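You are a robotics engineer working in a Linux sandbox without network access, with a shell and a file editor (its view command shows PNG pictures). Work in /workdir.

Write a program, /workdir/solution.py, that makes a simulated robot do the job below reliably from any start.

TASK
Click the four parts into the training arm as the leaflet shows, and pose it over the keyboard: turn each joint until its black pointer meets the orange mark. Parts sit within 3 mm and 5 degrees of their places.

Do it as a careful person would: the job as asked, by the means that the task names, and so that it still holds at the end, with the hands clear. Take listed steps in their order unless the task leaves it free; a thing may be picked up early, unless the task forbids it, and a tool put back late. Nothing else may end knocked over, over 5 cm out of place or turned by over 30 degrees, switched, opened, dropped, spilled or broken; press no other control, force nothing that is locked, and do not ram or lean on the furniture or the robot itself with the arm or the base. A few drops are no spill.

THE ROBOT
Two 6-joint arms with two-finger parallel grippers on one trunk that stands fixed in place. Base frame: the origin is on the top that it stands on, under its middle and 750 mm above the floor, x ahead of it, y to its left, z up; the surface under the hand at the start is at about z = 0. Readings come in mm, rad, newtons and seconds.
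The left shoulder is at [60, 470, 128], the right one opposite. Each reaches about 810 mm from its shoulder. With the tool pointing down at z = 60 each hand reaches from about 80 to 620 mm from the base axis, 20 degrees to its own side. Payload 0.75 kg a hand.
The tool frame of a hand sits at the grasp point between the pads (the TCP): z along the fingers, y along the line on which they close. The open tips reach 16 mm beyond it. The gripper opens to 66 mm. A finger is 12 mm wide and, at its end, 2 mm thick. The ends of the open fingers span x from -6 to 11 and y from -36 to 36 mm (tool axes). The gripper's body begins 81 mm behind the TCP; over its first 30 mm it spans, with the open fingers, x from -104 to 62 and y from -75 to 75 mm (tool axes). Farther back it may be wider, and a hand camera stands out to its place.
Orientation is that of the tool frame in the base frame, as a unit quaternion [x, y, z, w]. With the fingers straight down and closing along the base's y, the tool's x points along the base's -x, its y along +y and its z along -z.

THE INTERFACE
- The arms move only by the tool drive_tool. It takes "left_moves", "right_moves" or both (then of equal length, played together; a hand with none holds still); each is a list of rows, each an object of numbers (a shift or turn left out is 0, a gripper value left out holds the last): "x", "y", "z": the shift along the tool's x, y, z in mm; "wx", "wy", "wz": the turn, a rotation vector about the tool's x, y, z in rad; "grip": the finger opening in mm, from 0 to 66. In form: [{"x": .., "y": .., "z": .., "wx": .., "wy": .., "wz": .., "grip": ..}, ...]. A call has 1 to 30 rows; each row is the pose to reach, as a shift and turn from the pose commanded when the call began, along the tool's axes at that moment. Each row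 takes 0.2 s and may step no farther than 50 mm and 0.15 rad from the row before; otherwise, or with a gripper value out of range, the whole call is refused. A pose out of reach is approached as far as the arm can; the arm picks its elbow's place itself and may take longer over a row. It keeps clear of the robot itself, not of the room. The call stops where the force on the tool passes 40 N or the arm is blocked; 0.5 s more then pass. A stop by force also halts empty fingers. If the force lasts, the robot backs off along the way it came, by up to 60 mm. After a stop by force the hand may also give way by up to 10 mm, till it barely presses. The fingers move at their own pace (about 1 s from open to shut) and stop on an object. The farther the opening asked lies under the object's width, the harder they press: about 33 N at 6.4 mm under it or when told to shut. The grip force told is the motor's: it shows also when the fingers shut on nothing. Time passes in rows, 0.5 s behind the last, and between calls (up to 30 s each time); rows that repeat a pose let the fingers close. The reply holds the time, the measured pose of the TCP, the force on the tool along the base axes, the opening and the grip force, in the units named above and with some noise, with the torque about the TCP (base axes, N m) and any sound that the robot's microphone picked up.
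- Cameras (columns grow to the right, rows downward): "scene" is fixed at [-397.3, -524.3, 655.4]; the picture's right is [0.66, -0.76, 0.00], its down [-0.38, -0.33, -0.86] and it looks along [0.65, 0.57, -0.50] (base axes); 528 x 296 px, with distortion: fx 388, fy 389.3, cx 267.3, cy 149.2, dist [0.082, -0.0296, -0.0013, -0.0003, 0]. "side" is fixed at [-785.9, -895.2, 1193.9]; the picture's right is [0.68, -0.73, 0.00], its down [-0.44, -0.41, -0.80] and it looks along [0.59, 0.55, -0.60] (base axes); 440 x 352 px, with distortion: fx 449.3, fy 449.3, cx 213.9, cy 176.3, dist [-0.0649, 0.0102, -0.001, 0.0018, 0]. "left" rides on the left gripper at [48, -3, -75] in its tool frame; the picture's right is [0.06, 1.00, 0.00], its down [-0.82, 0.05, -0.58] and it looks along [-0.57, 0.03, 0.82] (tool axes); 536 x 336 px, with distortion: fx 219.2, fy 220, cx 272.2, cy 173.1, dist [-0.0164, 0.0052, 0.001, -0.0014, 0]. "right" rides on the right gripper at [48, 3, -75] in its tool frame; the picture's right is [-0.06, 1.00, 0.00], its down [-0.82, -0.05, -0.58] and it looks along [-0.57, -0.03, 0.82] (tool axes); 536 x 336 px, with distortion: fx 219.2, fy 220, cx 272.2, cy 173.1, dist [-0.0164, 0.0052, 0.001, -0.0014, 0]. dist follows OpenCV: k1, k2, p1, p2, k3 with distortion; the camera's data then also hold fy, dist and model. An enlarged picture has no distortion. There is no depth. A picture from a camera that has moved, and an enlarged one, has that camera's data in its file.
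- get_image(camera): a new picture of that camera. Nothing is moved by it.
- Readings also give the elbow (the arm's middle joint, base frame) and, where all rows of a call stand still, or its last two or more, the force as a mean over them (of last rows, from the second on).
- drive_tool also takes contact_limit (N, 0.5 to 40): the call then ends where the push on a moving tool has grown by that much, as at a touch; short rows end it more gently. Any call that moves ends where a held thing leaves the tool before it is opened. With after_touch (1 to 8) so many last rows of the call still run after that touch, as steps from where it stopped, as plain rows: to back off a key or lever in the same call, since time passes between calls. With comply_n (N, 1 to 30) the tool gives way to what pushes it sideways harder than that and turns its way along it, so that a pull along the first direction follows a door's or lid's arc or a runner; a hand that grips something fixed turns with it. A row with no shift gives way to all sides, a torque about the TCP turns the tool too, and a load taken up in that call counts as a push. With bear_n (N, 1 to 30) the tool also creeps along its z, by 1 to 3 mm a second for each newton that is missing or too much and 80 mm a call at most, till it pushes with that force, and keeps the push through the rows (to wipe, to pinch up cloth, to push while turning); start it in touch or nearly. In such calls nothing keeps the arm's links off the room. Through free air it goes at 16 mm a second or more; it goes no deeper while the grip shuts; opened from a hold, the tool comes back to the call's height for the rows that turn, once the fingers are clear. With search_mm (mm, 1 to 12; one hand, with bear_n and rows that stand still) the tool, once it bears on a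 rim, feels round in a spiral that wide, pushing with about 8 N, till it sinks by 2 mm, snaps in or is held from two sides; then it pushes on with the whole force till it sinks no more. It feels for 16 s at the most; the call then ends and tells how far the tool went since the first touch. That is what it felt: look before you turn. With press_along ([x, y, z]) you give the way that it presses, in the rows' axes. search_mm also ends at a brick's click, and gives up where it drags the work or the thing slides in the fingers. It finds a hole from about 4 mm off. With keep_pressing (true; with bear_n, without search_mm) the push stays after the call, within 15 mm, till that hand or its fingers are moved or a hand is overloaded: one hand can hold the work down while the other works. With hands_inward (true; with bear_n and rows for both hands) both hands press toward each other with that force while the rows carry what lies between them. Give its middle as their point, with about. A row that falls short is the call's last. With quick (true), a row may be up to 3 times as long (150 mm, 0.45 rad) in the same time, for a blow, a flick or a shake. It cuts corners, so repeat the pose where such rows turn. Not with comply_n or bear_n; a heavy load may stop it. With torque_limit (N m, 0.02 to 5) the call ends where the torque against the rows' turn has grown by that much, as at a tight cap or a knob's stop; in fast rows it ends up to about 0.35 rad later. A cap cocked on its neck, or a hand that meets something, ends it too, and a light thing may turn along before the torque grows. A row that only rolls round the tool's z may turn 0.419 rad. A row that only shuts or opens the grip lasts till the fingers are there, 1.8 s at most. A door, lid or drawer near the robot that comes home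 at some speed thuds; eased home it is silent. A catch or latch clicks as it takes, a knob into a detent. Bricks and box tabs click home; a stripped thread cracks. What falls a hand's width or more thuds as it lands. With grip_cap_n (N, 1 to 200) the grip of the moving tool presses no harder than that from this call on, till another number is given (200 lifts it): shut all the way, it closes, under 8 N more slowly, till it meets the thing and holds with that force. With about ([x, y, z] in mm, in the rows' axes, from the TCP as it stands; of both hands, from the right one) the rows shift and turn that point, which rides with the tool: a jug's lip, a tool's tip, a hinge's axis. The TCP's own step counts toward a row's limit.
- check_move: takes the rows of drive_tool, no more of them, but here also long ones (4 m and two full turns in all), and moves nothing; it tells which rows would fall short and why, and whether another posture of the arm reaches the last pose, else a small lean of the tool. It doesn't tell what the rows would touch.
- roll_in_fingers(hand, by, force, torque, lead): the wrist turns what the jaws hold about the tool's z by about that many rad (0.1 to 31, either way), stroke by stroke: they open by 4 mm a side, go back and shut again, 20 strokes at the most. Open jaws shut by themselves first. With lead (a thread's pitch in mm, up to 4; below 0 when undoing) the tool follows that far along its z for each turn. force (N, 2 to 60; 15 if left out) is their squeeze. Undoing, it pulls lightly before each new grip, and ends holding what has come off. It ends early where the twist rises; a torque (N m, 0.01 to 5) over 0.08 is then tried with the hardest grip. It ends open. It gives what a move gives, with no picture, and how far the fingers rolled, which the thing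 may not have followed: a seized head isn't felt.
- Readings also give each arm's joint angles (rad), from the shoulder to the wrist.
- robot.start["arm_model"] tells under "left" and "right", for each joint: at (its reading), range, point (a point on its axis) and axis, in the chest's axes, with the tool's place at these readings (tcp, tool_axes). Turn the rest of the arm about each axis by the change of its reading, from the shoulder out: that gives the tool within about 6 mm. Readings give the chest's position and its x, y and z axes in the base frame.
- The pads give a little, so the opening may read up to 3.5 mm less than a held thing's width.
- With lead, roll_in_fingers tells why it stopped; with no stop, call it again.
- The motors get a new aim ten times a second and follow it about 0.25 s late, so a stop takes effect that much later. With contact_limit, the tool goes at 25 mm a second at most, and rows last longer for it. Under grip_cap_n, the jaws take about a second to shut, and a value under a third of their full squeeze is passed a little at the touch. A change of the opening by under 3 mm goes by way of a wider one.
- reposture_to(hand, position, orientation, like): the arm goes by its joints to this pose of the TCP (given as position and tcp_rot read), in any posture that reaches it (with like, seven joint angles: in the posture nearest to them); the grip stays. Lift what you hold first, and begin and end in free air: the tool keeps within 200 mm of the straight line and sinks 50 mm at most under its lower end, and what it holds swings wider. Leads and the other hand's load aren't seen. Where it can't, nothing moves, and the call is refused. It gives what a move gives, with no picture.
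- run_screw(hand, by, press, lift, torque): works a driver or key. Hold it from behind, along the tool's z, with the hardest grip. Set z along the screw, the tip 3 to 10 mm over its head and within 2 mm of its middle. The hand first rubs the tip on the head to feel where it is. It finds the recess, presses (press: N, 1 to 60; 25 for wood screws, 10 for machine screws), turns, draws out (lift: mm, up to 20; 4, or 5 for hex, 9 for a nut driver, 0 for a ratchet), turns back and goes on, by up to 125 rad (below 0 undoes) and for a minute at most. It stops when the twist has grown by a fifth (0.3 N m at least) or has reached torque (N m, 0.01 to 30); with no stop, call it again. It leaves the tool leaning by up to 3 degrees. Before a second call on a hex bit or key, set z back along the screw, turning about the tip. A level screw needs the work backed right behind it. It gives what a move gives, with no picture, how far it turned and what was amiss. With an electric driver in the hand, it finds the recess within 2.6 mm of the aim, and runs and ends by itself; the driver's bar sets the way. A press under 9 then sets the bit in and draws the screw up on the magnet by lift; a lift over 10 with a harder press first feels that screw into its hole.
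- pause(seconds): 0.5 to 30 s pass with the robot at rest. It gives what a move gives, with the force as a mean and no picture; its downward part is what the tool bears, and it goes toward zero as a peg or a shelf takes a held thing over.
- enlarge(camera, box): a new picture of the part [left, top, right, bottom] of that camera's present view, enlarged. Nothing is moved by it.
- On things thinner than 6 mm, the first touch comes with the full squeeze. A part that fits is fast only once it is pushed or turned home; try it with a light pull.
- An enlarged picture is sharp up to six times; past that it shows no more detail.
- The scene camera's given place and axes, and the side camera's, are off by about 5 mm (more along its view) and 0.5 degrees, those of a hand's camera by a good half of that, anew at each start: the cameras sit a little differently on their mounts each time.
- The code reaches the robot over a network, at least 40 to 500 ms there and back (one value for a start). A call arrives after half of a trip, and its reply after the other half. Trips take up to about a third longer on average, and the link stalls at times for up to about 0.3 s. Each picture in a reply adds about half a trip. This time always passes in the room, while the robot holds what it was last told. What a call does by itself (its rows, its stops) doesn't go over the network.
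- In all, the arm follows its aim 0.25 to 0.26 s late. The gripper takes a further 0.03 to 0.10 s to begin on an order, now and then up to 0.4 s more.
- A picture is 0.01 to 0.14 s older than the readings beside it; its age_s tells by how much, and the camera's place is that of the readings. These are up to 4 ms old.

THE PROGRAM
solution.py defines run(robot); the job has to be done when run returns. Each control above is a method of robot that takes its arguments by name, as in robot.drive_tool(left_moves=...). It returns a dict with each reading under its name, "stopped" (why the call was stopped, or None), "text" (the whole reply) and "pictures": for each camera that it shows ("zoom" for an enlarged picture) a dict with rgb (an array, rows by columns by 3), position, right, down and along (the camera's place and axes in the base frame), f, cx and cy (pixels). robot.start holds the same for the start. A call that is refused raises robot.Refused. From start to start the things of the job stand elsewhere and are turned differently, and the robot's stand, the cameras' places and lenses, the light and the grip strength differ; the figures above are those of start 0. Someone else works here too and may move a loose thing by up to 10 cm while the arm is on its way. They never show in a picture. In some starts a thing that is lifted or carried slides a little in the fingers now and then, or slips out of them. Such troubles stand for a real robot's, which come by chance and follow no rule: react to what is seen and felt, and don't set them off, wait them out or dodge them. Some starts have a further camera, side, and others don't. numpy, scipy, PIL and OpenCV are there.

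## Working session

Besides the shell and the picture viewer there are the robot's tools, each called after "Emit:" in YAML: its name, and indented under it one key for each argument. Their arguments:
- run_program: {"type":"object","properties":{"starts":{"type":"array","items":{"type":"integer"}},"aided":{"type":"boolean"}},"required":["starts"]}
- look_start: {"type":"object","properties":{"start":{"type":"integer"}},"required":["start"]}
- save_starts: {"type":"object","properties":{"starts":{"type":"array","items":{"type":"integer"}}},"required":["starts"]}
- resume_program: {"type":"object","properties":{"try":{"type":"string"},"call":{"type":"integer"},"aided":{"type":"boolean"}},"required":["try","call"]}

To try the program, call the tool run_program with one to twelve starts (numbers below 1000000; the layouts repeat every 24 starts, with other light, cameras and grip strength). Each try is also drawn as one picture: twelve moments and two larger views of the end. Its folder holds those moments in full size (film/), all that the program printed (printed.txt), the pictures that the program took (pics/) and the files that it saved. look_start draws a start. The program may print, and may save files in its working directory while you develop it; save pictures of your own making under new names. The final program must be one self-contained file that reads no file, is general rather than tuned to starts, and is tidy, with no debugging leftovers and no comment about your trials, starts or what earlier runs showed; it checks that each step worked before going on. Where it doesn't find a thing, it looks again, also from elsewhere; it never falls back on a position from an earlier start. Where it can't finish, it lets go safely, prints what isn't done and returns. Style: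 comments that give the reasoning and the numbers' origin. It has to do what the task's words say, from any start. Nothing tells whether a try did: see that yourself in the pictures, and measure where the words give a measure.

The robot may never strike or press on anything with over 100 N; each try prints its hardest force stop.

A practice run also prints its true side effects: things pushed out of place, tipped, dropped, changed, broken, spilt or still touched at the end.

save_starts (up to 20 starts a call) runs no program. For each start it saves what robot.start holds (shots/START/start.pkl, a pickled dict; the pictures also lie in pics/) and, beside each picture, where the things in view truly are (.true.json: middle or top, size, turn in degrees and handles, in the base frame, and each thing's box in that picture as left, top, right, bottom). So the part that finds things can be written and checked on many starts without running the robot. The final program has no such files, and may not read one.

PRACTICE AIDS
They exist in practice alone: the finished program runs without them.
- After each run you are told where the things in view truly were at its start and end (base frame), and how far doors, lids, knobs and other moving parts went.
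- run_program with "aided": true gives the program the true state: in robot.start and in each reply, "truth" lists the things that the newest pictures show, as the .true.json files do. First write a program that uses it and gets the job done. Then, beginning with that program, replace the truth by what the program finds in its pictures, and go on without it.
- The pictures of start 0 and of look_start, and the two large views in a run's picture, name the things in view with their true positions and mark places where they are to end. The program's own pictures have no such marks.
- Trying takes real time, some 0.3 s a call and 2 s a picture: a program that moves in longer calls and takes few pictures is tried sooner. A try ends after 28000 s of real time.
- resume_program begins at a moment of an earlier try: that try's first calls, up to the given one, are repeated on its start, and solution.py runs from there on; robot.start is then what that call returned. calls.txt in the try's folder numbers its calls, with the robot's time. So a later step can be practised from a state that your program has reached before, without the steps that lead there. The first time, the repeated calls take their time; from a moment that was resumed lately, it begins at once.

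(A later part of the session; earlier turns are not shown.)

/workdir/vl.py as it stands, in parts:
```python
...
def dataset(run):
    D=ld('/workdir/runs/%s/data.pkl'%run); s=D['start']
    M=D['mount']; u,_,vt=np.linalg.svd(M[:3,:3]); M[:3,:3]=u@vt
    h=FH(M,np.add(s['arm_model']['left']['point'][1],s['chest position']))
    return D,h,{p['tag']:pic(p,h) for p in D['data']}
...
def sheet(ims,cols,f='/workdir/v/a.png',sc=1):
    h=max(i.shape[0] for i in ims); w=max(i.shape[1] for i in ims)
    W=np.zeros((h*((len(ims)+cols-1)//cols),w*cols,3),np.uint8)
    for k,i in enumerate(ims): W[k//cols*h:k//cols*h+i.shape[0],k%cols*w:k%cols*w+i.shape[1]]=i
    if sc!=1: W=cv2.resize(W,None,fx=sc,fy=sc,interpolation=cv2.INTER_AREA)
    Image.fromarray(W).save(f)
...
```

```bash
cd /workdir && cat dev.py && cat c1.py b3.py vl.py
```

```text
import pickle
from PIL import Image
np.set_printoptions(precision=1,suppress=True,linewidth=170)
def say(h,tag='',goal=None):
    r=h.reply; T=h.pose
    e='' if goal is None else 'err %s %s'%(np.round(T[:3,3]-goal[:3,3],2),np.degrees(Rotation.from_matrix(T[:3,:3]@goal[:3,:3].T).as_rotvec()))
    extra=[l for l in r['text'].split('\n') if not l.startswith(('left','right','chest','time_s','stops so'))]
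    print('%s t%.1f'%(tag,r['time_s']),T[:3,3],e,'F',h.force,'M',r[h.name+'_moment'],'g',h.opening,r[h.name+'_grasp_force'],' | '.join(extra))
def tr(r,*names):
    print('    TRUE',*['%s %s %s;'%(t['name'].split()[-1],t['centre'] if 'now' not in t else '',[t[k] for k in ('yaw','tilt','now') if k in t]) for t in r.get('truth') or [] if any(n in t['name'] for n in names)])
CAMS={}
def snap(robot,cam,name,X=None,z=1,h=None):
    if cam not in CAMS:
        P=robot.get_image(camera=cam)['pictures'][cam]; C=frame(np.c_[P['right'],P['down'],P['along']],P['position'])
        CAMS[cam]=P,(C if h is None else inv(h.read)@C)
    P,C=CAMS[cam]
    if h is not None: C=h.pose@C
    H,W=P['rgb'].shape[:2]; a,b=W/z/2,H/z/2; u,v=W/2,H/2
    if X is not None:
        d=apply(inv(C),X); u,v=P['cx']+P['f']*d[0]/d[2],P['cy']+P['f']*d[1]/d[2]
    u=np.clip(u,a,W-a); v=np.clip(v,b,H-b)
    r=robot.enlarge(camera=cam,box=[float(k) for k in (u-a,v-b,u+a,v+b)]); p=dict(r['pictures']['zoom'])
    p['truth']=r.get('truth'); p['cam']=cam
    if h is not None: p['read']=h.read; p['pose']=h.pose; p['opening']=h.opening
    Image.fromarray(p['rgb']).save(name+'.png'); pickle.dump(p,open(name+'.pkl','wb'))
    return r
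RNG=np.random.default_rng(0)
def travel(h,T,solids,grip=None):
    g=inverse(T,h.shoulder)[0]
    assert in_range(g),g
    way=find_way(h.joints,g,lambda q:h.gaps(q,solids),RNG)
    assert way is not None
    h.follow(way,grip); h.line(T)
def angles(r):
    d={t['name'].split()[-1]:t['now'] for t in r.get('truth') or [] if t['name'].startswith('training arm') and 'now' in t}
    return [d.get(k) for k in JOINTS]
def lookat(X,yaw,lean,dist,off=14):
    "tool pose whose camera sees X at dist, `off` degrees from the tool's z"
    T=pointing(X,yaw,lean); o=np.radians(off)
    return T@shift(*-(np.array([48,0,-75])+dist*np.array([-np.sin(o),0,np.cos(o)])))
def goto(h,T,n=3):
    for k in range(n):
        h.line(T,step=10,rest=1)
        if apart(h.pose,T)[0]<1.5: break
def draw(P,things,sc=2,edges=0):
    im=cv2.resize(np.uint8(P.rgb),None,fx=sc,fy=sc,interpolation=cv2.INTER_CUBIC)
    for shapes,pose in things:
        for s in shapes:
            X,out=P.outline(s,pose)
            if not len(X): continue
            ok=P.visible(apply(pose,X),things,s); px=P.project(apply(pose,X))[ok]; out=out[ok]
            for u in px: cv2.circle(im,tuple(int(k) for k in np.round(((u+.5)*sc-.5)*16)),12,(0,255,255) if s.colour else (0,120,255),-1,cv2.LINE_AA,4)
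    return im
def save(name,P,things,sc=2): Image.fromarray(draw(P,things,sc)).save(name+'.png')
CAL0=[-0.53323, -0.00086, -0.0107, 0.00471, 0.01035, -0.01417, 0.0055, -0.0083, 3.55424, -1.29415, -1.49923, 0.00433, 0.00146, 0.00047, 165.19678, 209.60211, -0.25681]
def setcal(h,x):
    h.shoulder=h.told_shoulder@screw([0,0,x[0],x[1],x[2],0]); h.offsets=np.r_[0,x[3:8]]; h.mount=h.told_mount@screw(x[8:14])
    return shift(*x[14:16])@turn('z',x[16])
def true(robot):
    t=angles(robot.get_image(camera='scene')); s=angles(robot.get_image(camera='side'))
    return [u if u is not None else v for u,v in zip(t,s)]
def rel(h,moves,**o):
    return h.note(h.robot.drive_tool(**{h.name+'_moves':[dict(zip(ROW_KEYS,map(float,unscrew(M)))) for M in moves]},**o))
def aim(h,point,goal,tol=.25,verbose=True):
    "tilt about the wrist until tool point is over goal"
    log=[]
    for k in range(16):
        T=h.pose; e=goal-apply(T,point); e[2]=0; log.append(e[:2])
        if norm(e)<tol: break
        arm=np.add(point,[0,0,200.]); d=T[:3,:3].T@e; d*=min(.7,max(.35,1.5)/norm(d)) if norm(d)>.5 else .35/norm(d)
        rel(h,[shift(z=-200)@screw(np.r_[0,0,0,np.cross(arm,d)/(arm@arm)])@shift(z=200)])
    if verbose: print('aim',len(log),np.round(np.array(log).T,2).tolist() if len(log)>9 else np.round(log[-1],2))
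def wrist_first(robot):
    L=Hand(robot,'left'); W=setcal(L,CAL0)
    base=W@shift(-170,-210)
    other=furniture_solids(W)+[Solid('rack',base@shift(207,50),(-125,-35,0),(125,35,20)),Solid('sty',base@shift(307,53),(-8,-8,0),(8,8,106))]
    a=np.array([15,59.6,-44.9,-45.])
    grip=lambda a:link_frames(W,a)[3]@shift(68)@turn('z',22)@turn('x',90)
    travel(L,grip(a)@shift(z=-50),training_arm_solids(W,a)+other,grip=42)
    goto(L,grip(a)); L.fingers(0); off=inv(grip(a))@L.pose
    b=np.array([15,60,-45,-14.])
    L.drive(inverse([grip(a+(b-a)*min(k+1,6)/6)@off for k in range(7)],L.shoulder))
    goto(L,grip(b)@off); say(L,'turned',grip(b)@off)
    L.fingers(42); L.line(L.pose@shift(z=-60)); say(L,'away %s'%true(robot))
    a=np.array([15,60,-45,-15.])
    return L,W,base,a,training_arm_solids(W,a)+other
_note=Hand.note
def _n(self,r):
    for l in r.get('text','').split('\n'):
        if 'heard' in l or r.get('stopped') and 'stop' in l and 'so far' not in l: print('   ** t%.1f'%r['time_s'],l)
    return _note(self,r)
Hand.note=_n
def sink(h,point,z,step=1.5):
    for k in range(12):
        left=apply(h.pose,point)[2]-z
        if left<.4: break
        h.line(shift(z=-left)@h.pose,step=step,rest=1)
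from vl import *
SP=np.r_[3,.006,.006,[.035]*5,3,3,3,.004,.004,.004,50,50,10,[3]*4]
def setcal(h,x):
    h.shoulder=h.told_shoulder@screw([0,0,x[0],x[1],x[2],0]); h.offsets=np.r_[0,x[3:8]]; h.mount=h.told_mount@screw(x[8:14])
    return shift(*x[14:16])@turn('z',x[16])
def calib(h,pics,x,reaches):
    FG=[finger_shapes(p.opening,'black') for p in pics]
    def scene(x):
        W=setcal(h,x); F=link_frames(W,x[17:]); out=[]
        for P,fg in zip(pics,FG):
            C=inv(P.camera); out.append((P,[(PLATE,C@W),(fg,inv(h.mount))]+[(s,C@f) for s,f in zip(LINKS,F)]))
        return out
    x,sh=fit(scene,x,SP,reaches,np.r_[np.zeros(14),x[14:]]); scene(x); return x,sh,scene
if __name__=='__main__':
  import time
  cal=ld('cal.pkl'); out={}
  for run in cal:
    D,h,P=dataset(run); x0,a=cal[run]
    x=np.r_[0,0,0,x0[1:],a]
    t0=time.time(); x,sh,scene=calib(h,[P[t] for t in 'p0 p1 p2 p3 p4 p5 p6 p7 s0'.split()],x,(20,12,6,3,2,2))
    print(run,'%.2f %.1fs'%(sh,time.time()-t0),x[0],np.degrees(x[1:8]),x[8:11],np.degrees(x[11:14]),x[14:]); out[run]=x
  pickle.dump(out,open('cal2.pkl','wb'))
from b2 import *
import time
FD=[2,.35,.35,0.1,.47]; PD=[-50.5,36.2,29.2,51.2,-50.5,-42.6,17.2,31.2]; AD=[24,15,32,42,38,97,14,10]
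PL=plate(PD); AS=armshapes(AD)
def spot_plate(P):
    xs,ys=np.arange(-60,460,3.),np.arange(-100,520,3.)
    G=np.stack(np.meshgrid(xs,ys,26.,indexing='ij'),-1)[:,:,0]
    seen=apply(inv(P.camera),G); px=P.project(seen)
    ok=P.visible(seen.reshape(-1,3),[(fingers(P.opening,FD,None),inv(P.hand.mount))]).reshape(seen.shape[:2])
    w=likeness(P.sample(px),'white'); w=np.float32((ramp(w/np.percentile(w[ok],98),.35,.6)-.4)*ok)
    k=np.stack(np.meshgrid(*[np.arange(-120,121,3.)]*2,0,indexing='ij'),-1)[:,:,0]
    best=(-1e9,)
    for yaw in range(-30,31,3):
        l=apply(turn('z',-yaw),k); d=np.abs(l[...,:2]).max(-1)
        T=np.float32(((d<72)&(np.hypot(l[...,0]-22,l[...,1])>35))*1.-((d>78)&(d<100)))
        s=cv2.filter2D(w,-1,T,borderType=cv2.BORDER_CONSTANT); i,j=np.unravel_index(s.argmax(),s.shape)
        best=max(best,(s.max()/np.abs(T).sum(),xs[i],ys[j],yaw))
    return best
def calib(h,pics,x,a,reaches,withf=True):
    def scene(x):
        h.offsets=x[:6]; h.mount=h.nominal@screw(x[6:12]); W=shift(*x[12:14])@turn('z',x[14])
        F=link_frames(W,a); out=[]
        for P in pics:
            C=inv(P.camera)
            out.append((P,[(PL,C@W),(P.fing,inv(h.mount))]+[(s,C@f) for s,f in zip(AS0,F)]))
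        return out
    sp=np.r_[[.03]*6,3,3,3,.006,.006,.006,50,50,10]
    x,sh=fit(scene,x,sp,reaches,np.r_[np.zeros(12),x[12:]]); scene(x)
    return x,sh,scene
AS0=[[Shape(s.points) for s in b] for b in AS]
if __name__=='__main__':
  res={}
  for run in ('020_start0','020_start9','020_start14','020_start21'):
    D,h,P=dataset(run)
    a0=np.array([90,D['truth']['training arm shoulder']['now'] if 'training arm shoulder' in D['truth'] else 0,45,D['truth']['training arm wrist']['now']])
    for t in ('s0','q0','p0','q3'): print(t,spot_plate(P[t]))
    b=spot_plate(P['q0']); x=np.r_[np.zeros(12),b[1:]]
    for p in P.values(): p.fing=fingers(p.opening,FD,None)
    pics=[]
    for t in ('q0','p0','p5','p2','p4','p1','p3','p6','p7'):
        pics.append(P[t]); t0=time.time()
        x,sh,scene=calib(h,pics,x,a0,(24,16,8,4,2,2))
        print(t,'%.2f %.1fs'%(sh,time.time()-t0),np.degrees(x[:6]),x[6:9],np.degrees(x[9:12]),x[12:])
    res[run]=x,a0
    if run=='020_start9': sheet([draw(p,th,1) for p,th in scene(x)],3)
  pickle.dump(res,open('cal.pkl','wb'))
"offline helpers for the vision code"
import glob,pickle,sys
from PIL import Image
exec(''.join(open(f).read() for f in sorted(glob.glob('/workdir/src/*.py'))))
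np.set_printoptions(precision=2,suppress=True,linewidth=170)
def ld(f): return pickle.load(open(f,'rb'))
NOM=frame(np.array([[0.06,1,0],[-0.82,0.05,-0.58],[-0.57,0.03,0.82]]).T,(48,-3,-75))
class FH:
    def __init__(s,mount,shoulder=(60,470,128.)): s.offsets=np.zeros(6); s.mount=mount.copy(); s.nominal=mount.copy(); s.shoulder=s.told_shoulder=shift(*shoulder); s.told_mount=mount.copy(); s.pictures=[]
def pic(p,h):
    h.joints=inverse(p['read'],h.told_shoulder)[0]+h.offsets; h.opening=p['opening']
    P=Picture(p,h); P.opening=p['opening']; P.raw=p['rgb']; P.tag=p.get('tag'); P.truth=p.get('truth'); return P
def dataset(run):
    D=ld('/workdir/runs/%s/data.pkl'%run); s=D['start']
    M=D['mount']; u,_,vt=np.linalg.svd(M[:3,:3]); M[:3,:3]=u@vt
    h=FH(M,np.add(s['arm_model']['left']['point'][1],s['chest position']))
    return D,h,{p['tag']:pic(p,h) for p in D['data']}
def draw(P,things,sc=2,edges=0,crop=None):
    im=cv2.resize(P.raw,None,fx=sc,fy=sc,interpolation=cv2.INTER_CUBIC)
    for shapes,pose in things:
        for s in shapes:
            X,out=P.outline(s,pose)
            if not len(X): continue
            ok=P.visible(apply(pose,X),things,s); px=P.project(apply(pose,X))[ok]; out=out[ok]
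            for u in px: cv2.circle(im,tuple(int(k) for k in np.round(((u+.5)*sc-.5)*16)),12,(0,255,255) if s.colour else (0,120,255),-1,cv2.LINE_AA,4)
            if edges and s.colour and len(px):
                w,c=P.edges(px,out,s.colour,edges)
                for u,cc in zip(px+w[:,None]*out,c):
                    if cc>.3: cv2.circle(im,tuple(int(k) for k in np.round(((u+.5)*sc-.5)*16)),8,(255,0,0),-1,cv2.LINE_AA,4)
    if crop is not None:
        u,v,w,hh=[int(k*sc) for k in crop]; im=np.pad(im,((hh,hh),(w,w),(0,0)))[v+hh//2:v+hh//2+hh,u+w//2:u+w//2+w]
    return im
def sheet(ims,cols,f='/workdir/v/a.png',sc=1):
    h=max(i.shape[0] for i in ims); w=max(i.shape[1] for i in ims)
    W=np.zeros((h*((len(ims)+cols-1)//cols),w*cols,3),np.uint8)
    for k,i in enumerate(ims): W[k//cols*h:k//cols*h+i.shape[0],k%cols*w:k%cols*w+i.shape[1]]=i
    if sc!=1: W=cv2.resize(W,None,fx=sc,fy=sc,interpolation=cv2.INTER_AREA)
    Image.fromarray(W).save(f)
def fitdims(scene,x,spread,reaches=(4,3,2,2,2),verbose=True):
    "like fit, but the shapes may change with the numbers (same count and order of points)"
    x=np.array(x,float); c=x.copy(); spread=np.array(spread,float)
    for reach in reaches:
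        found=[]
        for i,(P,things) in enumerate(scene(x)):
            for j,(shapes,pose) in enumerate(things):
                for k,s in enumerate(shapes):
                    if not s.colour: continue
                    X,out=P.outline(s,pose)
                    if not len(X): continue
                    keep=s.points; n=len(keep)
                    pix=P.project(apply(pose,keep)); a=cv2.convexHull(np.float32(pix),returnPoints=False).ravel(); b=np.roll(a,-1)
                    L=norm(pix[b]-pix[a],axis=1)+1e-9; e=np.cumsum(L); way=np.arange(2,e[-1],4.); kk=np.searchsorted(e,way); back=((e[kk]-way)/L[kk])[:,None]
                    ok=P.visible(apply(pose,X),things,s)
                    if not ok.any(): continue
                    px=P.project(apply(pose,X[ok])); w,cl=P.edges(px,out[ok],s.colour,reach)
                    found.append((i,j,k,a[kk][ok],b[kk][ok],back[ok],out[ok],px+w[:,None]*out[ok],cl))
        def misses(x):
            V=scene(x); r=[]
            for i,j,k,a,b,t,out,edge,cl in found:
                sh,pose=V[i][1][j]; p=sh[k].points
                r.append(((V[i][0].project(apply(pose,t*p[a]+(1-t)*p[b]))-edge)*out).sum(1))
            return np.concatenate(r)
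        cl=np.concatenate([f[-1] for f in found]); m=misses(x); scale=max(reach/4,.6)
        J=np.array([misses(x+d)-m for d in np.diag(spread*1e-3)]).T*1e3; st=np.zeros(len(x))
        for sw in range(6):
            w=cl/(1+((m+J@st)/(scale*(1+4*.4**sw)))**2)/(7*scale**2); H=J.T*w@J+np.eye(len(x))
            st=-np.linalg.solve(H,J.T@(w*m)+(x-c)/spread)
        x=x+st*spread; m=misses(x)
    if verbose: print('share %.2f median %.2f'%(np.mean(cl*(abs(m)<1.5)),np.median(abs(m[cl>.5]))))
    return x,np.sqrt(np.diag(inv(H)))*spread
```

```bash
cd /workdir && cat t.py && cat e10.py && cat e16.py && cat e17.py
```

```text
from c1 import *
import time
cal=ld('cal2.pkl'); ims=[]
def hiders(solids): return [([Shape(block(-s.half,s.half))],s.pose) for s in solids]
for run in cal:
    D,h,P=dataset(run); W=setcal(h,cal[run]); base=W@shift(-170,-D['y0'])
    S=[P['s%d'%k] for k in range(6)]
    H=hiders(training_arm_solids(W,cal[run][17:])+furniture_solids(W))
    t0=time.time()
    cells,m,c=desk_map(S,H,17,lambda rgb:likeness(rgb,'plain'))
    R,merit=find_slab(cells,(m-.5)*(c>0),(125,35),range(-90,90,3)); print(run,'rack',(inv(base)@R)[:2,3],heading(R),merit,'%.1fs'%(time.time()-t0))
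    row=[m]
    for part in kit():
        t=D['truth'][part.name]; best=[]
        for z in {round(apply(r,part.middle)[2]/15)*15+5 for r in part.rests}:
            col='black' if 'batt' in part.name else part.colour
            cells,m,c=desk_map(S,H,z,lambda rgb:likeness(rgb,col))
            w=np.float32(c>0); bl=lambda s:cv2.GaussianBlur(m*w,(0,0),s/CELL)/(cv2.GaussianBlur(w,(0,0),s/CELL)+.15)
            r=9 if 'batt' in part.name else 5
            d=(bl(r)-bl(r*3))*np.minimum(c,2)/2
            pk=np.argwhere((d==cv2.dilate(d,np.ones((15,15))))&(d>.03))
            best+=[(d[i,j],apply(inv(base),cells[i,j])) for i,j in pk]
        if 'batt' in part.name: row.append(m)
        best.sort(key=lambda b:-b[0]); print('  ',part.name,t['centre'],['%.2f %s'%(b[0],np.int32(b[1])) for b in best[:4]])
        ps=[P[k] for k in P if k.startswith(part.name[:3])]
        X=apply(base,best[0][1]); t0=time.time()
        poses=[shift(*X[:2])@turn('z',y)@r for r in part.rests for y in range(0,360,15)]
        sh=np.array(list(product(np.arange(-30,31,1.5),np.arange(-30,31,1.5),(0,7,17,26))))
        T=match(ps,part.shapes,poses,part.middle,sh); B=inv(base)@T
        print('       match',apply(B,part.middle),'yaw %.0f tilt %.0f'%(heading(B),np.degrees(np.arccos(B[2,2]))),'true',t['yaw'],t['tilt'],'%.1fs'%(time.time()-t0))
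    ims+=[np.uint8(np.dstack([r]*3)*255) for r in row]
sheet(ims,4)
def vps(X,dist,tilts,azs):
    for tilt in tilts:
        for az in azs:
            for yaw,lean in ((az,14-tilt),(az+180,14+tilt)):
                yield lookat(np.array(X,float),yaw,lean,dist)
def run(robot):
    L,R=Hand(robot,'left'),Hand(robot,'right')
    truth={}
    for c in ('scene','right','left'):
        for t in robot.get_image(camera=c)['truth']: truth[t['name']]=t
    for t in robot.start['truth']: truth[t['name']]=t
    y0=[t['pivot'][1] for k,t in truth.items() if k in('training arm shoulder','training arm turret')]
    y0=y0[0] if y0 else round(truth['mouse']['centre'][1]+265)
    W=shift(170,y0,0)
    s=truth['stylus']['centre']
    sol=training_arm_solids(W,[90,0,45,-45])+furniture_solids(W)+[Solid('rack',shift(s[0]-100,s[1]),(-125,-45,0),(125,45,20)),Solid('sty',shift(*s[:2]),(-8,-8,0),(8,8,106)),Solid('parts',np.eye(4),(0,-200,0),(450,300,50))]
    data=[]
    def shot(tag,X,z):
        r=snap(robot,'left',tag,X,z,L); p=pickle.load(open(tag+'.pkl','rb')); p['tag']=tag; data.append(p)
        import os; os.remove(tag+'.pkl')
        for t in r['truth']: truth[t['name']]=t
    def go(cands):
        for T in cands:
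            q=inverse(T,L.shoulder)
            if in_range(q)[0] and L.gaps(q,sol)[0]>28:
                try: travel(L,T,sol)
                except AssertionError: continue
                return True
        print('no view'); return False
    if R.pose[1,3]>-300: travel(R,pointing((170,-400,300),0),sol)
    for k,(X,az,tilt) in enumerate((((230,290,0),-90,14),((230,130,0),-90,20),((230,-60,0),-90,35),((150,0,0),-120,35),((340,60,0),-45,30),((300,200,0),-10,20))):
        if go(vps(X,430,(tilt,tilt+10),(az,az+15,az-15))): shot('s%d'%k,np.array(X,float),1.6)
    X=apply(W,[0,0,26])
    for k,(az,tilt,d) in enumerate(((0,25,330),(45,35,300),(135,35,300),(180,30,300),(-135,35,300),(-45,35,300),(20,50,260),(-150,55,260))):
        if go(vps(X,d,(tilt,tilt-10,tilt+10),(az,az+15,az-15))):
            shot('p%d'%k,X,2); shot('q%d'%k,None,1)
    for o in (20,45,66):
        L.fingers(o); shot('f%d'%o,apply(L.pose,[0,0,10]),1.7)
    for name in ('battery pack','radio receiver','signal lamp','stylus'):
        if name not in truth: print('no',name); continue
        X=np.array(truth[name]['centre'],float)
        if name=='stylus': X[2]=80
        az0=np.degrees(np.arctan2(X[1]-470,X[0]-60))
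        for k,(azs,tilts) in enumerate((((-40,-60,-20,-90),(35,25,45)),((40,60,20,90),(50,40,30)))):
            if go(vps(X,190,tilts,az0+np.array(azs))): shot(name[:3]+str(k),X,3)
    pickle.dump(dict(data=data,truth=truth,y0=y0,mount=CAMS['left'][1],start={k:v for k,v in robot.start.items()}),open('data.pkl','wb'))
    print('\n'*3000)
def run(robot):
    L,W,base,a,sol=wrist_first(robot)
    E=link_frames(W,a)[3]
    def inhand(shapes,p,held,sp,z):
        fg=finger_shapes(p.opening)
        def scene(x): return [(p,[(shapes,inv(L.mount)@held@shift(z=z)@screw(x)@shift(z=-z)),(fg,inv(L.mount))])]
        x,sh=fit(scene,np.zeros(6),sp,(16,8,4,2,2)); print('held',np.round(x[:3],2),np.degrees(x[3:]),'%.2f'%sh)
        return held@shift(z=z)@screw(x)@shift(z=-z),scene(x)
    def endfit(pics,E,sp,more):
        fg=finger_shapes(L.opening)
        def scene(x):
            F=E@shift(60)@screw(x)@shift(-60)
            return [(p,[(END_PIECE,inv(p.camera)@F),(fg,inv(L.mount))]+more(p,F)) for p in pics]
        x,sh=fit(scene,np.zeros(6),sp,(24,16,8,4,2,2)); print('   end',np.round(x[:3],2),np.degrees(x[3:]),'%.2f'%sh)
        return E@shift(60)@screw(x)@shift(-60),scene(x)
    lampseat=lambda E:E@shift(SOCKET_AT,0,END_TOP-10)@turn('z',180)
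    for name,shapes,P,zc,zg,seat,entry in (('l',LAMP,base@shift(366,90)@turn('z',40),15,12,lampseat,10),('s',STYLUS,base@shift(307,53,20)@turn('z',100),72,64,lambda E:E@shift(HOLE_AT,0,END_TOP-60.7)@turn('z',180),60.7)):
        pics=[]
        for yaw,lean in ((0,-20),(-60,-30)):
            T=lookat(apply(P,[0,0,zc]),yaw,lean,170); travel(L,T,sol,grip=45); pics.append(L.picture(apply(P,[0,0,zc]),3.5))
        def scene(x): return [(p,[(shapes,inv(p.camera)@shift(*x[:3])@P@turn('z',x[3]))]) for p in pics]
        x,sh=fit(scene,np.zeros(4),[5,5,1,10],(16,8,4,2,2)); print(name,x,sh)
        P=shift(*x[:3])@P@turn('z',x[3])
        g=pointing((0,0,zg),0,0)@shift(-2.5,0,-16); foot=inv(g)[:3,3]
        travel(L,shift(z=50)@P@g,sol,grip=36); goto(L,shift(z=20)@P@g); sink(L,foot,P[2,3]+4); aim(L,foot,P[:3,3],.4); sink(L,foot,P[2,3]); say(L,'down',P@g)
        L.fingers(0); say(L,'shut',P@g); held=inv(L.pose)@P
        L.line(shift(z=80)@L.pose,step=5)
        p=L.picture(apply(L.pose@held,[0,0,zc]),3.5)
        held,sc=inhand(shapes,p,held,[1,2,.3,.02,.02,.02],zc); save(name+'h',*sc[0],1); print('held',held[:3,3])
        L.load=np.array([np.r_[apply(held,[0,0,z]),10] for z in range(10,zc,15)])
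        plain=lambda S:[Shape(s.points) for s in S]
        more=lambda p,F:[(plain(shapes),inv(L.mount)@held)]+([(plain(LAMP),inv(p.camera)@lampseat(F))] if name=='s' else [])
        pics=[]; up=shift(z=entry)
        for T in (shift(-30,-8,40)@up@seat(E)@inv(held),shift(z=30)@up@seat(E)@inv(held)):
            travel(L,T,sol); pics.append(L.picture(apply(E,[66,0,10]),2.5))
        E,sc=endfit(pics,E,[3,3,3,.005,.03,.01],more); save(name+'e',*sc[0],1)
        S=seat(E)
        goto(L,shift(z=14)@up@S@inv(held)); sink(L,held[:3,3],S[2,3]+entry+3)
        aim(L,held[:3,3],S[:3,3])
        for k,z in enumerate((-1,-3,-5) if name=='l' else (2,-3,-8,-14,-20,-30,-40,-50,-58)):
            sink(L,held[:3,3],S[2,3]+entry+z,1)
            p=L.picture(apply(E,[66,0,10]),2.5); E2,sc=endfit([p],E,[.3,1,3,.005,.01,.01],more); save(name+'d%d'%k,*sc[0],1)
            r=unscrew(inv(S)@L.pose@held); r2=unscrew(inv(seat(E2))@L.pose@held)
            say(L,'step %d rel %s %s seen %s'%(k,np.round(r[:3],2),np.degrees(r[3:]),np.round(r2[:3],2)))
        L.fingers(26); L.load=L.load[:0]; L.line(shift(z=45)@L.pose); 
        def both(tag):
            p=L.picture(apply(E,[66,0,20]),3); fg=finger_shapes(L.opening)
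            def scene(x):
                F=E@shift(60)@screw(x[:6])@shift(-60); C=inv(p.camera)
                return [(p,[(END_PIECE,C@F),(shapes,C@seat(F)@shift(*x[6:])),(fg,inv(L.mount))]+more(p,F)[1:])]
            x,sh=fit(scene,np.zeros(9),[.3,1,3,.005,.01,.01,.2,.2,4],(24,16,8,4,2,2)); print(tag,'end',x[:3],'part',x[6:],'%.2f'%sh); save(name+tag,*scene(x)[0],1)
        both('a')
        top=apply(S,[0,0,31 if name=='l' else 85.8]); g=pointing(top,195,0)@shift(-2.5,0,-16)
        L.fingers(0); goto(L,shift(z=16)@g)
        for z in (3,1,0,-1,-2,-3,-4,-5,-6):
            sink(L,[2.5,0,16],top[2]+z,1); say(L,'press %d'%z,g)
        L.line(shift(z=35)@L.pose); L.fingers(40); both('b')
        r=snap(robot,'scene',name+'z',apply(E,[54,0,10]),6); tr(r,'lamp','stylus','wrist')
        E,sc=endfit([L.picture(apply(E,[66,0,10]),2.5)],E,[.3,1,3,.005,.01,.01],lambda p,F:[(plain(LAMP),inv(p.camera)@lampseat(F))])
        sol=sol+[Solid('lamp',lampseat(E),(-10,-10,0),(10,10,31))]
    print('\n'*3000)
def run(robot):
    L=Hand(robot,'left')
    W=shift(170,210,0)
    sol=training_arm_solids(W,[15,60,-44,-45])+furniture_solids(W)
    travel(L,pointing((440,380,200),215,0),sol,grip=18)
    def series(name,act,n=14,q=False):
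        P=[L.read[:3,3]]; Q=[L.joints]
        for k in range(n): L.note(act(k)); P.append(L.read[:3,3]); Q.append(L.joints)
        P=np.array(P); print(name); print((P-P[0]).T[:,1:])
        if q: print(((np.array(Q)-Q[0])*1e3).T[:5,1:])
    D=lambda rows,**o:robot.drive_tool(left_moves=rows,**o)
    series('pause',lambda k:robot.pause(seconds=[1,1,2,4,8,16,30,30][k]),8)
    for n in (1,10):
        series('tilt .7 in %d'%n,lambda k:D([{'wy':.0035*(j+1)/n} for j in range(n)],about=[0,0,-200]),12,True)
    for n in (1,10,25):
        series('z 2 in %d'%n,lambda k:D([{'z':2*(j+1)/n} for j in range(n)]),12,n==25)
    series('y .5 in 10',lambda k:D([{'y':.05*(j+1)} for j in range(10)]),16)
    series('z .25 single',lambda k:D([{'z':.25}]),24)
    print('\n'*3000)
```

View /workdir/start0/pics/000_scene.png

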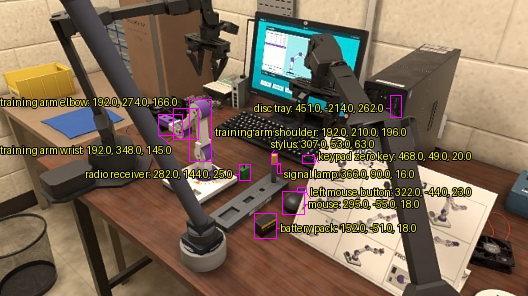

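```bash
cd /workdir && cat lay.py && python3 lay.py; ls shots; ls runs; cat mont.py
```

```text
import json,glob,pickle,numpy as np
for n in sorted(map(int,[p.split('/')[-1] for p in glob.glob('shots/*')])):
    T={}
    for f in glob.glob('shots/%d/pics/*.true.json'%n):
        for t in json.load(open(f))['things']: T[t['name']]=t
    s=pickle.load(open('shots/%d/start.pkl'%n,'rb'))
    y0=[t['pivot'][1] for k,t in T.items() if k in('training arm shoulder','training arm turret')]
    y0=y0[0] if y0 else round(T['mouse']['centre'][1]+265)
    o='%2d y0=%3d '%(n,y0)
    for k in ('battery pack','radio receiver','signal lamp','stylus'):
        t=T.get(k); o+=' %s '%k[:3]+('(%4d,%4d) z%2d a%4d t%2d'%(t['centre'][0],t['centre'][1],t['foot_top_z'][0],t['yaw'],t['tilt']) if t else '?'.ljust(26))
    print(o,'L',np.int32(s['left_position']),'R',np.int32(s['right_position']),[T[k]['now'] for k in T if k.startswith('training arm') and 'now' in T[k]])
 0 y0=210  bat ( 152, -51) z 0 a  -7 t 0 rad ( 282, 144) z 0 a 177 t 0 sig ( 366,  90) z 0 a  40 t 0 sty ( 307,  53) z20 a   2 t 0 L [320 319 270] R [350 -41 215] [45.0, -45.0, 0.0]
 1 y0=260  bat (  85,  19) z 0 a  80 t 0 rad ( 311, 175) z 0 a 167 t 0 sig ( 261, 154) z 0 a-104 t 0 sty ( 306,  90) z20 a   1 t 0 L [269 378 322] R [ 394 -471  202] [45.0, 2.5, -36.9]
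 2 y0=210  bat ( 109, -31) z 0 a 110 t 0 rad ( 359, 228) z 0 a -42 t 0 sig ( 347, 166) z 0 a  80 t 0 sty ( 330,  55) z20 a   0 t 0 L [273 369 326] R [286 -15 216] [-45.0, 45.0, 0.0]
 3 y0=160  bat ( 154,  -9) z 7 a   2 t 0 rad ( 321, 142) z 0 a  67 t 0 sig ( 203,-105) z 0 a-101 t 0 sty ( 336,  -2) z20 a   2 t 0 L [283 212 311] R [347 -55 215] [0.0, 45.0, -45.0]
 5 y0=210  bat ( 158,  72) z 7 a  -5 t 0 rad ( 198, -23) z 0 a 128 t 0 sig ( 389, -41) z 0 a 128 t 0 sty ( 340,  57) z20 a  -5 t 0 L [389 288 247] R [344 -77 216] [45.0, 0.0, -45.0]
 6 y0=210  bat ( 114, -48) z 0 a -50 t 0 rad ( 386,  34) z 0 a-119 t 0 sig ( 335, 118) z 0 a-100 t 0 sty ( 320,  43) z20 a  -1 t 0 L [335 299 275] R [347 -67 215] [45.0, 0.0, -45.0]
 7 y0=260  bat (  92,  23) z 0 a -26 t 0 rad ( 348, 179) z 0 a -24 t 0 sig ( 385,  72) z 0 a -36 t 0 sty ( 330, 105) z20 a   0 t 0 L [372 370 260] R [ 395 -471  253] [45.0, 2.5, -38.4]
 8 y0=160  bat ( 119, -82) z 0 a-171 t 0 rad ( 378, 101) z 0 a-152 t 0 sig ( 283,  99) z 0 a 115 t 0 sty ( 305,  28) z20 a   2 t 0 L [327 261 265] R [285 -33 238] [45.0, 0.0, -45.0, 90.0]
 9 y0=260  bat (  57, 116) z 0 a -76 t 0 rad ( 293, 245) z 0 a-126 t 0 sig ( 350, 245) z 0 a  -1 t 0 sty ( 334, 122) z20 a  -2 t 0 L [360 390 312] R [ 394 -472  201] [45.0, 2.5, -39.2]
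10 y0=210  bat (  67, -70) z 0 a 112 t 0 rad ( 303, 183) z 0 a  33 t 0 sig ( 383,  19) z 0 a 159 t 0 sty ( 297,  51) z20 a   4 t 0 L [311 280 338] R [347 -67 215] [0.0, 45.0, -45.0]
11 y0=210  bat ( 145,  52) z 7 a   2 t 0 rad ( 204, -57) z 0 a 159 t 0 sig ( 288, 222) z 0 a  69 t 0 sty ( 327,  58) z20 a   2 t 0 L [322 365 291] R [304 -27 243] [-45.0, 45.0, 0.0]
12 y0=210  bat ( 112, -49) z 0 a -81 t 0 rad ( 388,  10) z 0 a  36 t 0 sig ( 371, 241) z 0 a -49 t 0 sty ( 330,  55) z20 a   0 t 0 L [316 310 324] R [351 -33 215] [45.0, 0.0, -45.0]
14 y0=210  bat ( 107, -43) z 0 a  -4 t90 rad ( 318, 191) z 0 a  45 t 0 sig ( 389,  38) z 0 a-140 t 0 sty ( 320,  37) z20 a   0 t 0 L [313 277 281] R [350 -39 215] [0.0, 45.0, -45.0]
15 y0=160  bat ( 113,-106) z 0 a  -2 t 0 rad ( 205,  52) z 0 a 166 t 0 sig ( 373, 150) z 0 a 106 t 0 sty ( 344,  -1) z20 a  -1 t 0 L [331 256 280] R [338 -97 216] [45.0, 0.0, -45.0]
16 y0=210  bat ( 110, -82) z 0 a  80 t 0 rad ( 390, 144) z 0 a 119 t 0 sig ( 347,  11) z 0 a  63 t 0 sty ( 318,  68) z20 a   0 t 0 L [290 202 309] R [351 -52 216] [0.0, 45.0, -45.0]
17 y0=210  bat (  41,  96) z 0 a  20 t 0 rad ( 331, 199) z 0 a  22 t 0 sig ( 354, 132) z 0 a 154 t 0 sty ( 330,  55) z20 a   0 t 0 L [272 317 325] R [ 394 -471  202] [45.0, 0.0, -45.0]
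18 y0=210  bat ( 193, -55) z 0 a -13 t 0 rad ( 304, 138) z 0 a-110 t 0 sig ( 375, 115) z 0 a-177 t 0 sty ( 296,  51) z20 a   2 t 0 L [310 280 337] R [286 -13 215] [0.0, 45.0, -45.0]
19 y0=210  bat (  99, -36) z 0 a -34 t 0 rad ( 295, 136) z 0 a 123 t 0 sig ( 340, 147) z 0 a 169 t 0 sty ( 315,  57) z20 a  -1 t 0 L [376 438 243] R [286 -13 215] [-45.0, 0.0]
20 y0=160  bat ( 177,  22) z 7 a  -2 t 0 rad ( 300, 123) z 0 a   7 t 0 sig ( 206,-100) z 0 a  55 t 0 sty ( 359,  15) z20 a  -2 t 0 L [339 245 260] R [ 333 -110  216] [45.0, 0.0, -45.0]
21 y0=210  bat ( 195, -35) z 0 a -91 t 0 rad ( 222,  52) z 7 a  12 t 0 sig ( 272,   4) z-4 a   5 t91 sty ( 328,  74) z20 a  12 t 0 L [318 271 303] R [350 -40 215] [0.0, 45.0, -45.0]
22 y0=260  bat ( 146,  -7) z 0 a-103 t 0 rad ( 288, 229) z 0 a   5 t 0 sig ( 270,  60) z 0 a  17 t 0 sty ( 330, 105) z20 a   0 t 0 L [290 444 276] R [ 396 -470  268] [-37.5, 45.0, 2.5]
23 y0=160  bat ( 146,  -7) z 7 a  -2 t 0 rad ( 274, 111) z 0 a  95 t 0 sig ( 387, 116) z 0 a-177 t 0 sty ( 328, -12) z20 a  -2 t 0 L [356 298 257] R [352 -31 215] [-45.0, 45.0, 0.0]
28 y0=210  bat ( 191, -65) z 0 a-166 t 0 rad ( 386, 176) z 0 a-140 t 0 sig ( 279, 171) z 0 a -91 t 0 sty ( 326,  38) z20 a  -4 t 0 L [270 229 331] R [350 -37 215] [0.0, 45.0, -45.0]
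0
1
10
11
12
14
15
16
17
18
19
2
20
21
22
23
28
3
5
6
7
8
9
002_start1
004_start1
005_start0
006_start0
007_start0
008_start12
008_start16
008_start22
008_start3
009_start0
010_start0
011_start0
012_start0
013_start0
014_start0
015_start0
016_start0
017_start0
018_start0
019_start0
020_start0
020_start14
020_start21
020_start9
021_start0
022_start0
023_start0
024_start0
025_start0
026_start0
027_start0
028_start0
029_start0
030_start0
031_start0
import sys,glob
from PIL import Image, ImageDraw
# usage: mont.py out cols scale files...
out,cols,sc=sys.argv[1],int(sys.argv[2]),float(sys.argv[3])
fs=sys.argv[4:]
ims=[Image.open(f).convert('RGB') for f in fs]
w=int(max(i.width for i in ims)*sc);h=int(max(i.height for i in ims)*sc)
W=Image.new('RGB',(w*cols,h*((len(ims)+cols-1)//cols)))
for k,(im,f) in enumerate(zip(ims,fs)):
    im=im.resize((int(im.width*sc),int(im.height*sc)),Image.LANCZOS)
    ImageDraw.Draw(im).text((2,2),f.split('/')[-1][:-4],fill=(0,255,0))
    W.paste(im,((k%cols)*w,(k//cols)*h))
W.save(out)
```

```bash
cd /workdir && python3 -c "
from vl import *
D,h,P=dataset('020_start21')
sheet([P[k].raw for k in ('s0','s1','s2','s3','s4','s5','p0','p2','p6')],3)
print({k:(p.raw.shape,round(p.f)) for k,p in P.items()})
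"
```

```text
{'s0': ((332, 536, 3), 342), 's1': ((332, 536, 3), 342), 's2': ((332, 536, 3), 342), 's3': ((332, 536, 3), 342), 's4': ((332, 536, 3), 342), 's5': ((332, 536, 3), 342), 'p0': ((332, 536, 3), 427), 'q0': ((332, 536, 3), 214), 'p1': ((332, 536, 3), 428), 'q1': ((332, 536, 3), 214), 'p2': ((332, 536, 3), 428), 'q2': ((332, 536, 3), 214), 'p3': ((332, 536, 3), 428), 'q3': ((332, 536, 3), 214), 'p4': ((332, 536, 3), 428), 'q4': ((332, 536, 3), 214), 'p5': ((332, 536, 3), 428), 'q5': ((332, 536, 3), 214), 'p6': ((332, 536, 3), 428), 'q6': ((332, 536, 3), 214), 'p7': ((332, 536, 3), 428), 'q7': ((332, 536, 3), 214), 'f20': ((332, 536, 3), 365), 'f45': ((332, 536, 3), 365), 'f66': ((332, 536, 3), 365), 'bat0': ((332, 536, 3), 643), 'bat1': ((332, 536, 3), 643), 'rad0': ((332, 536, 3), 643), 'rad1': ((332, 536, 3), 643), 'sig0': ((332, 536, 3), 643), 'sig1': ((332, 536, 3), 642), 'sty0': ((332, 536, 3), 643), 'sty1': ((332, 536, 3), 643)}
```

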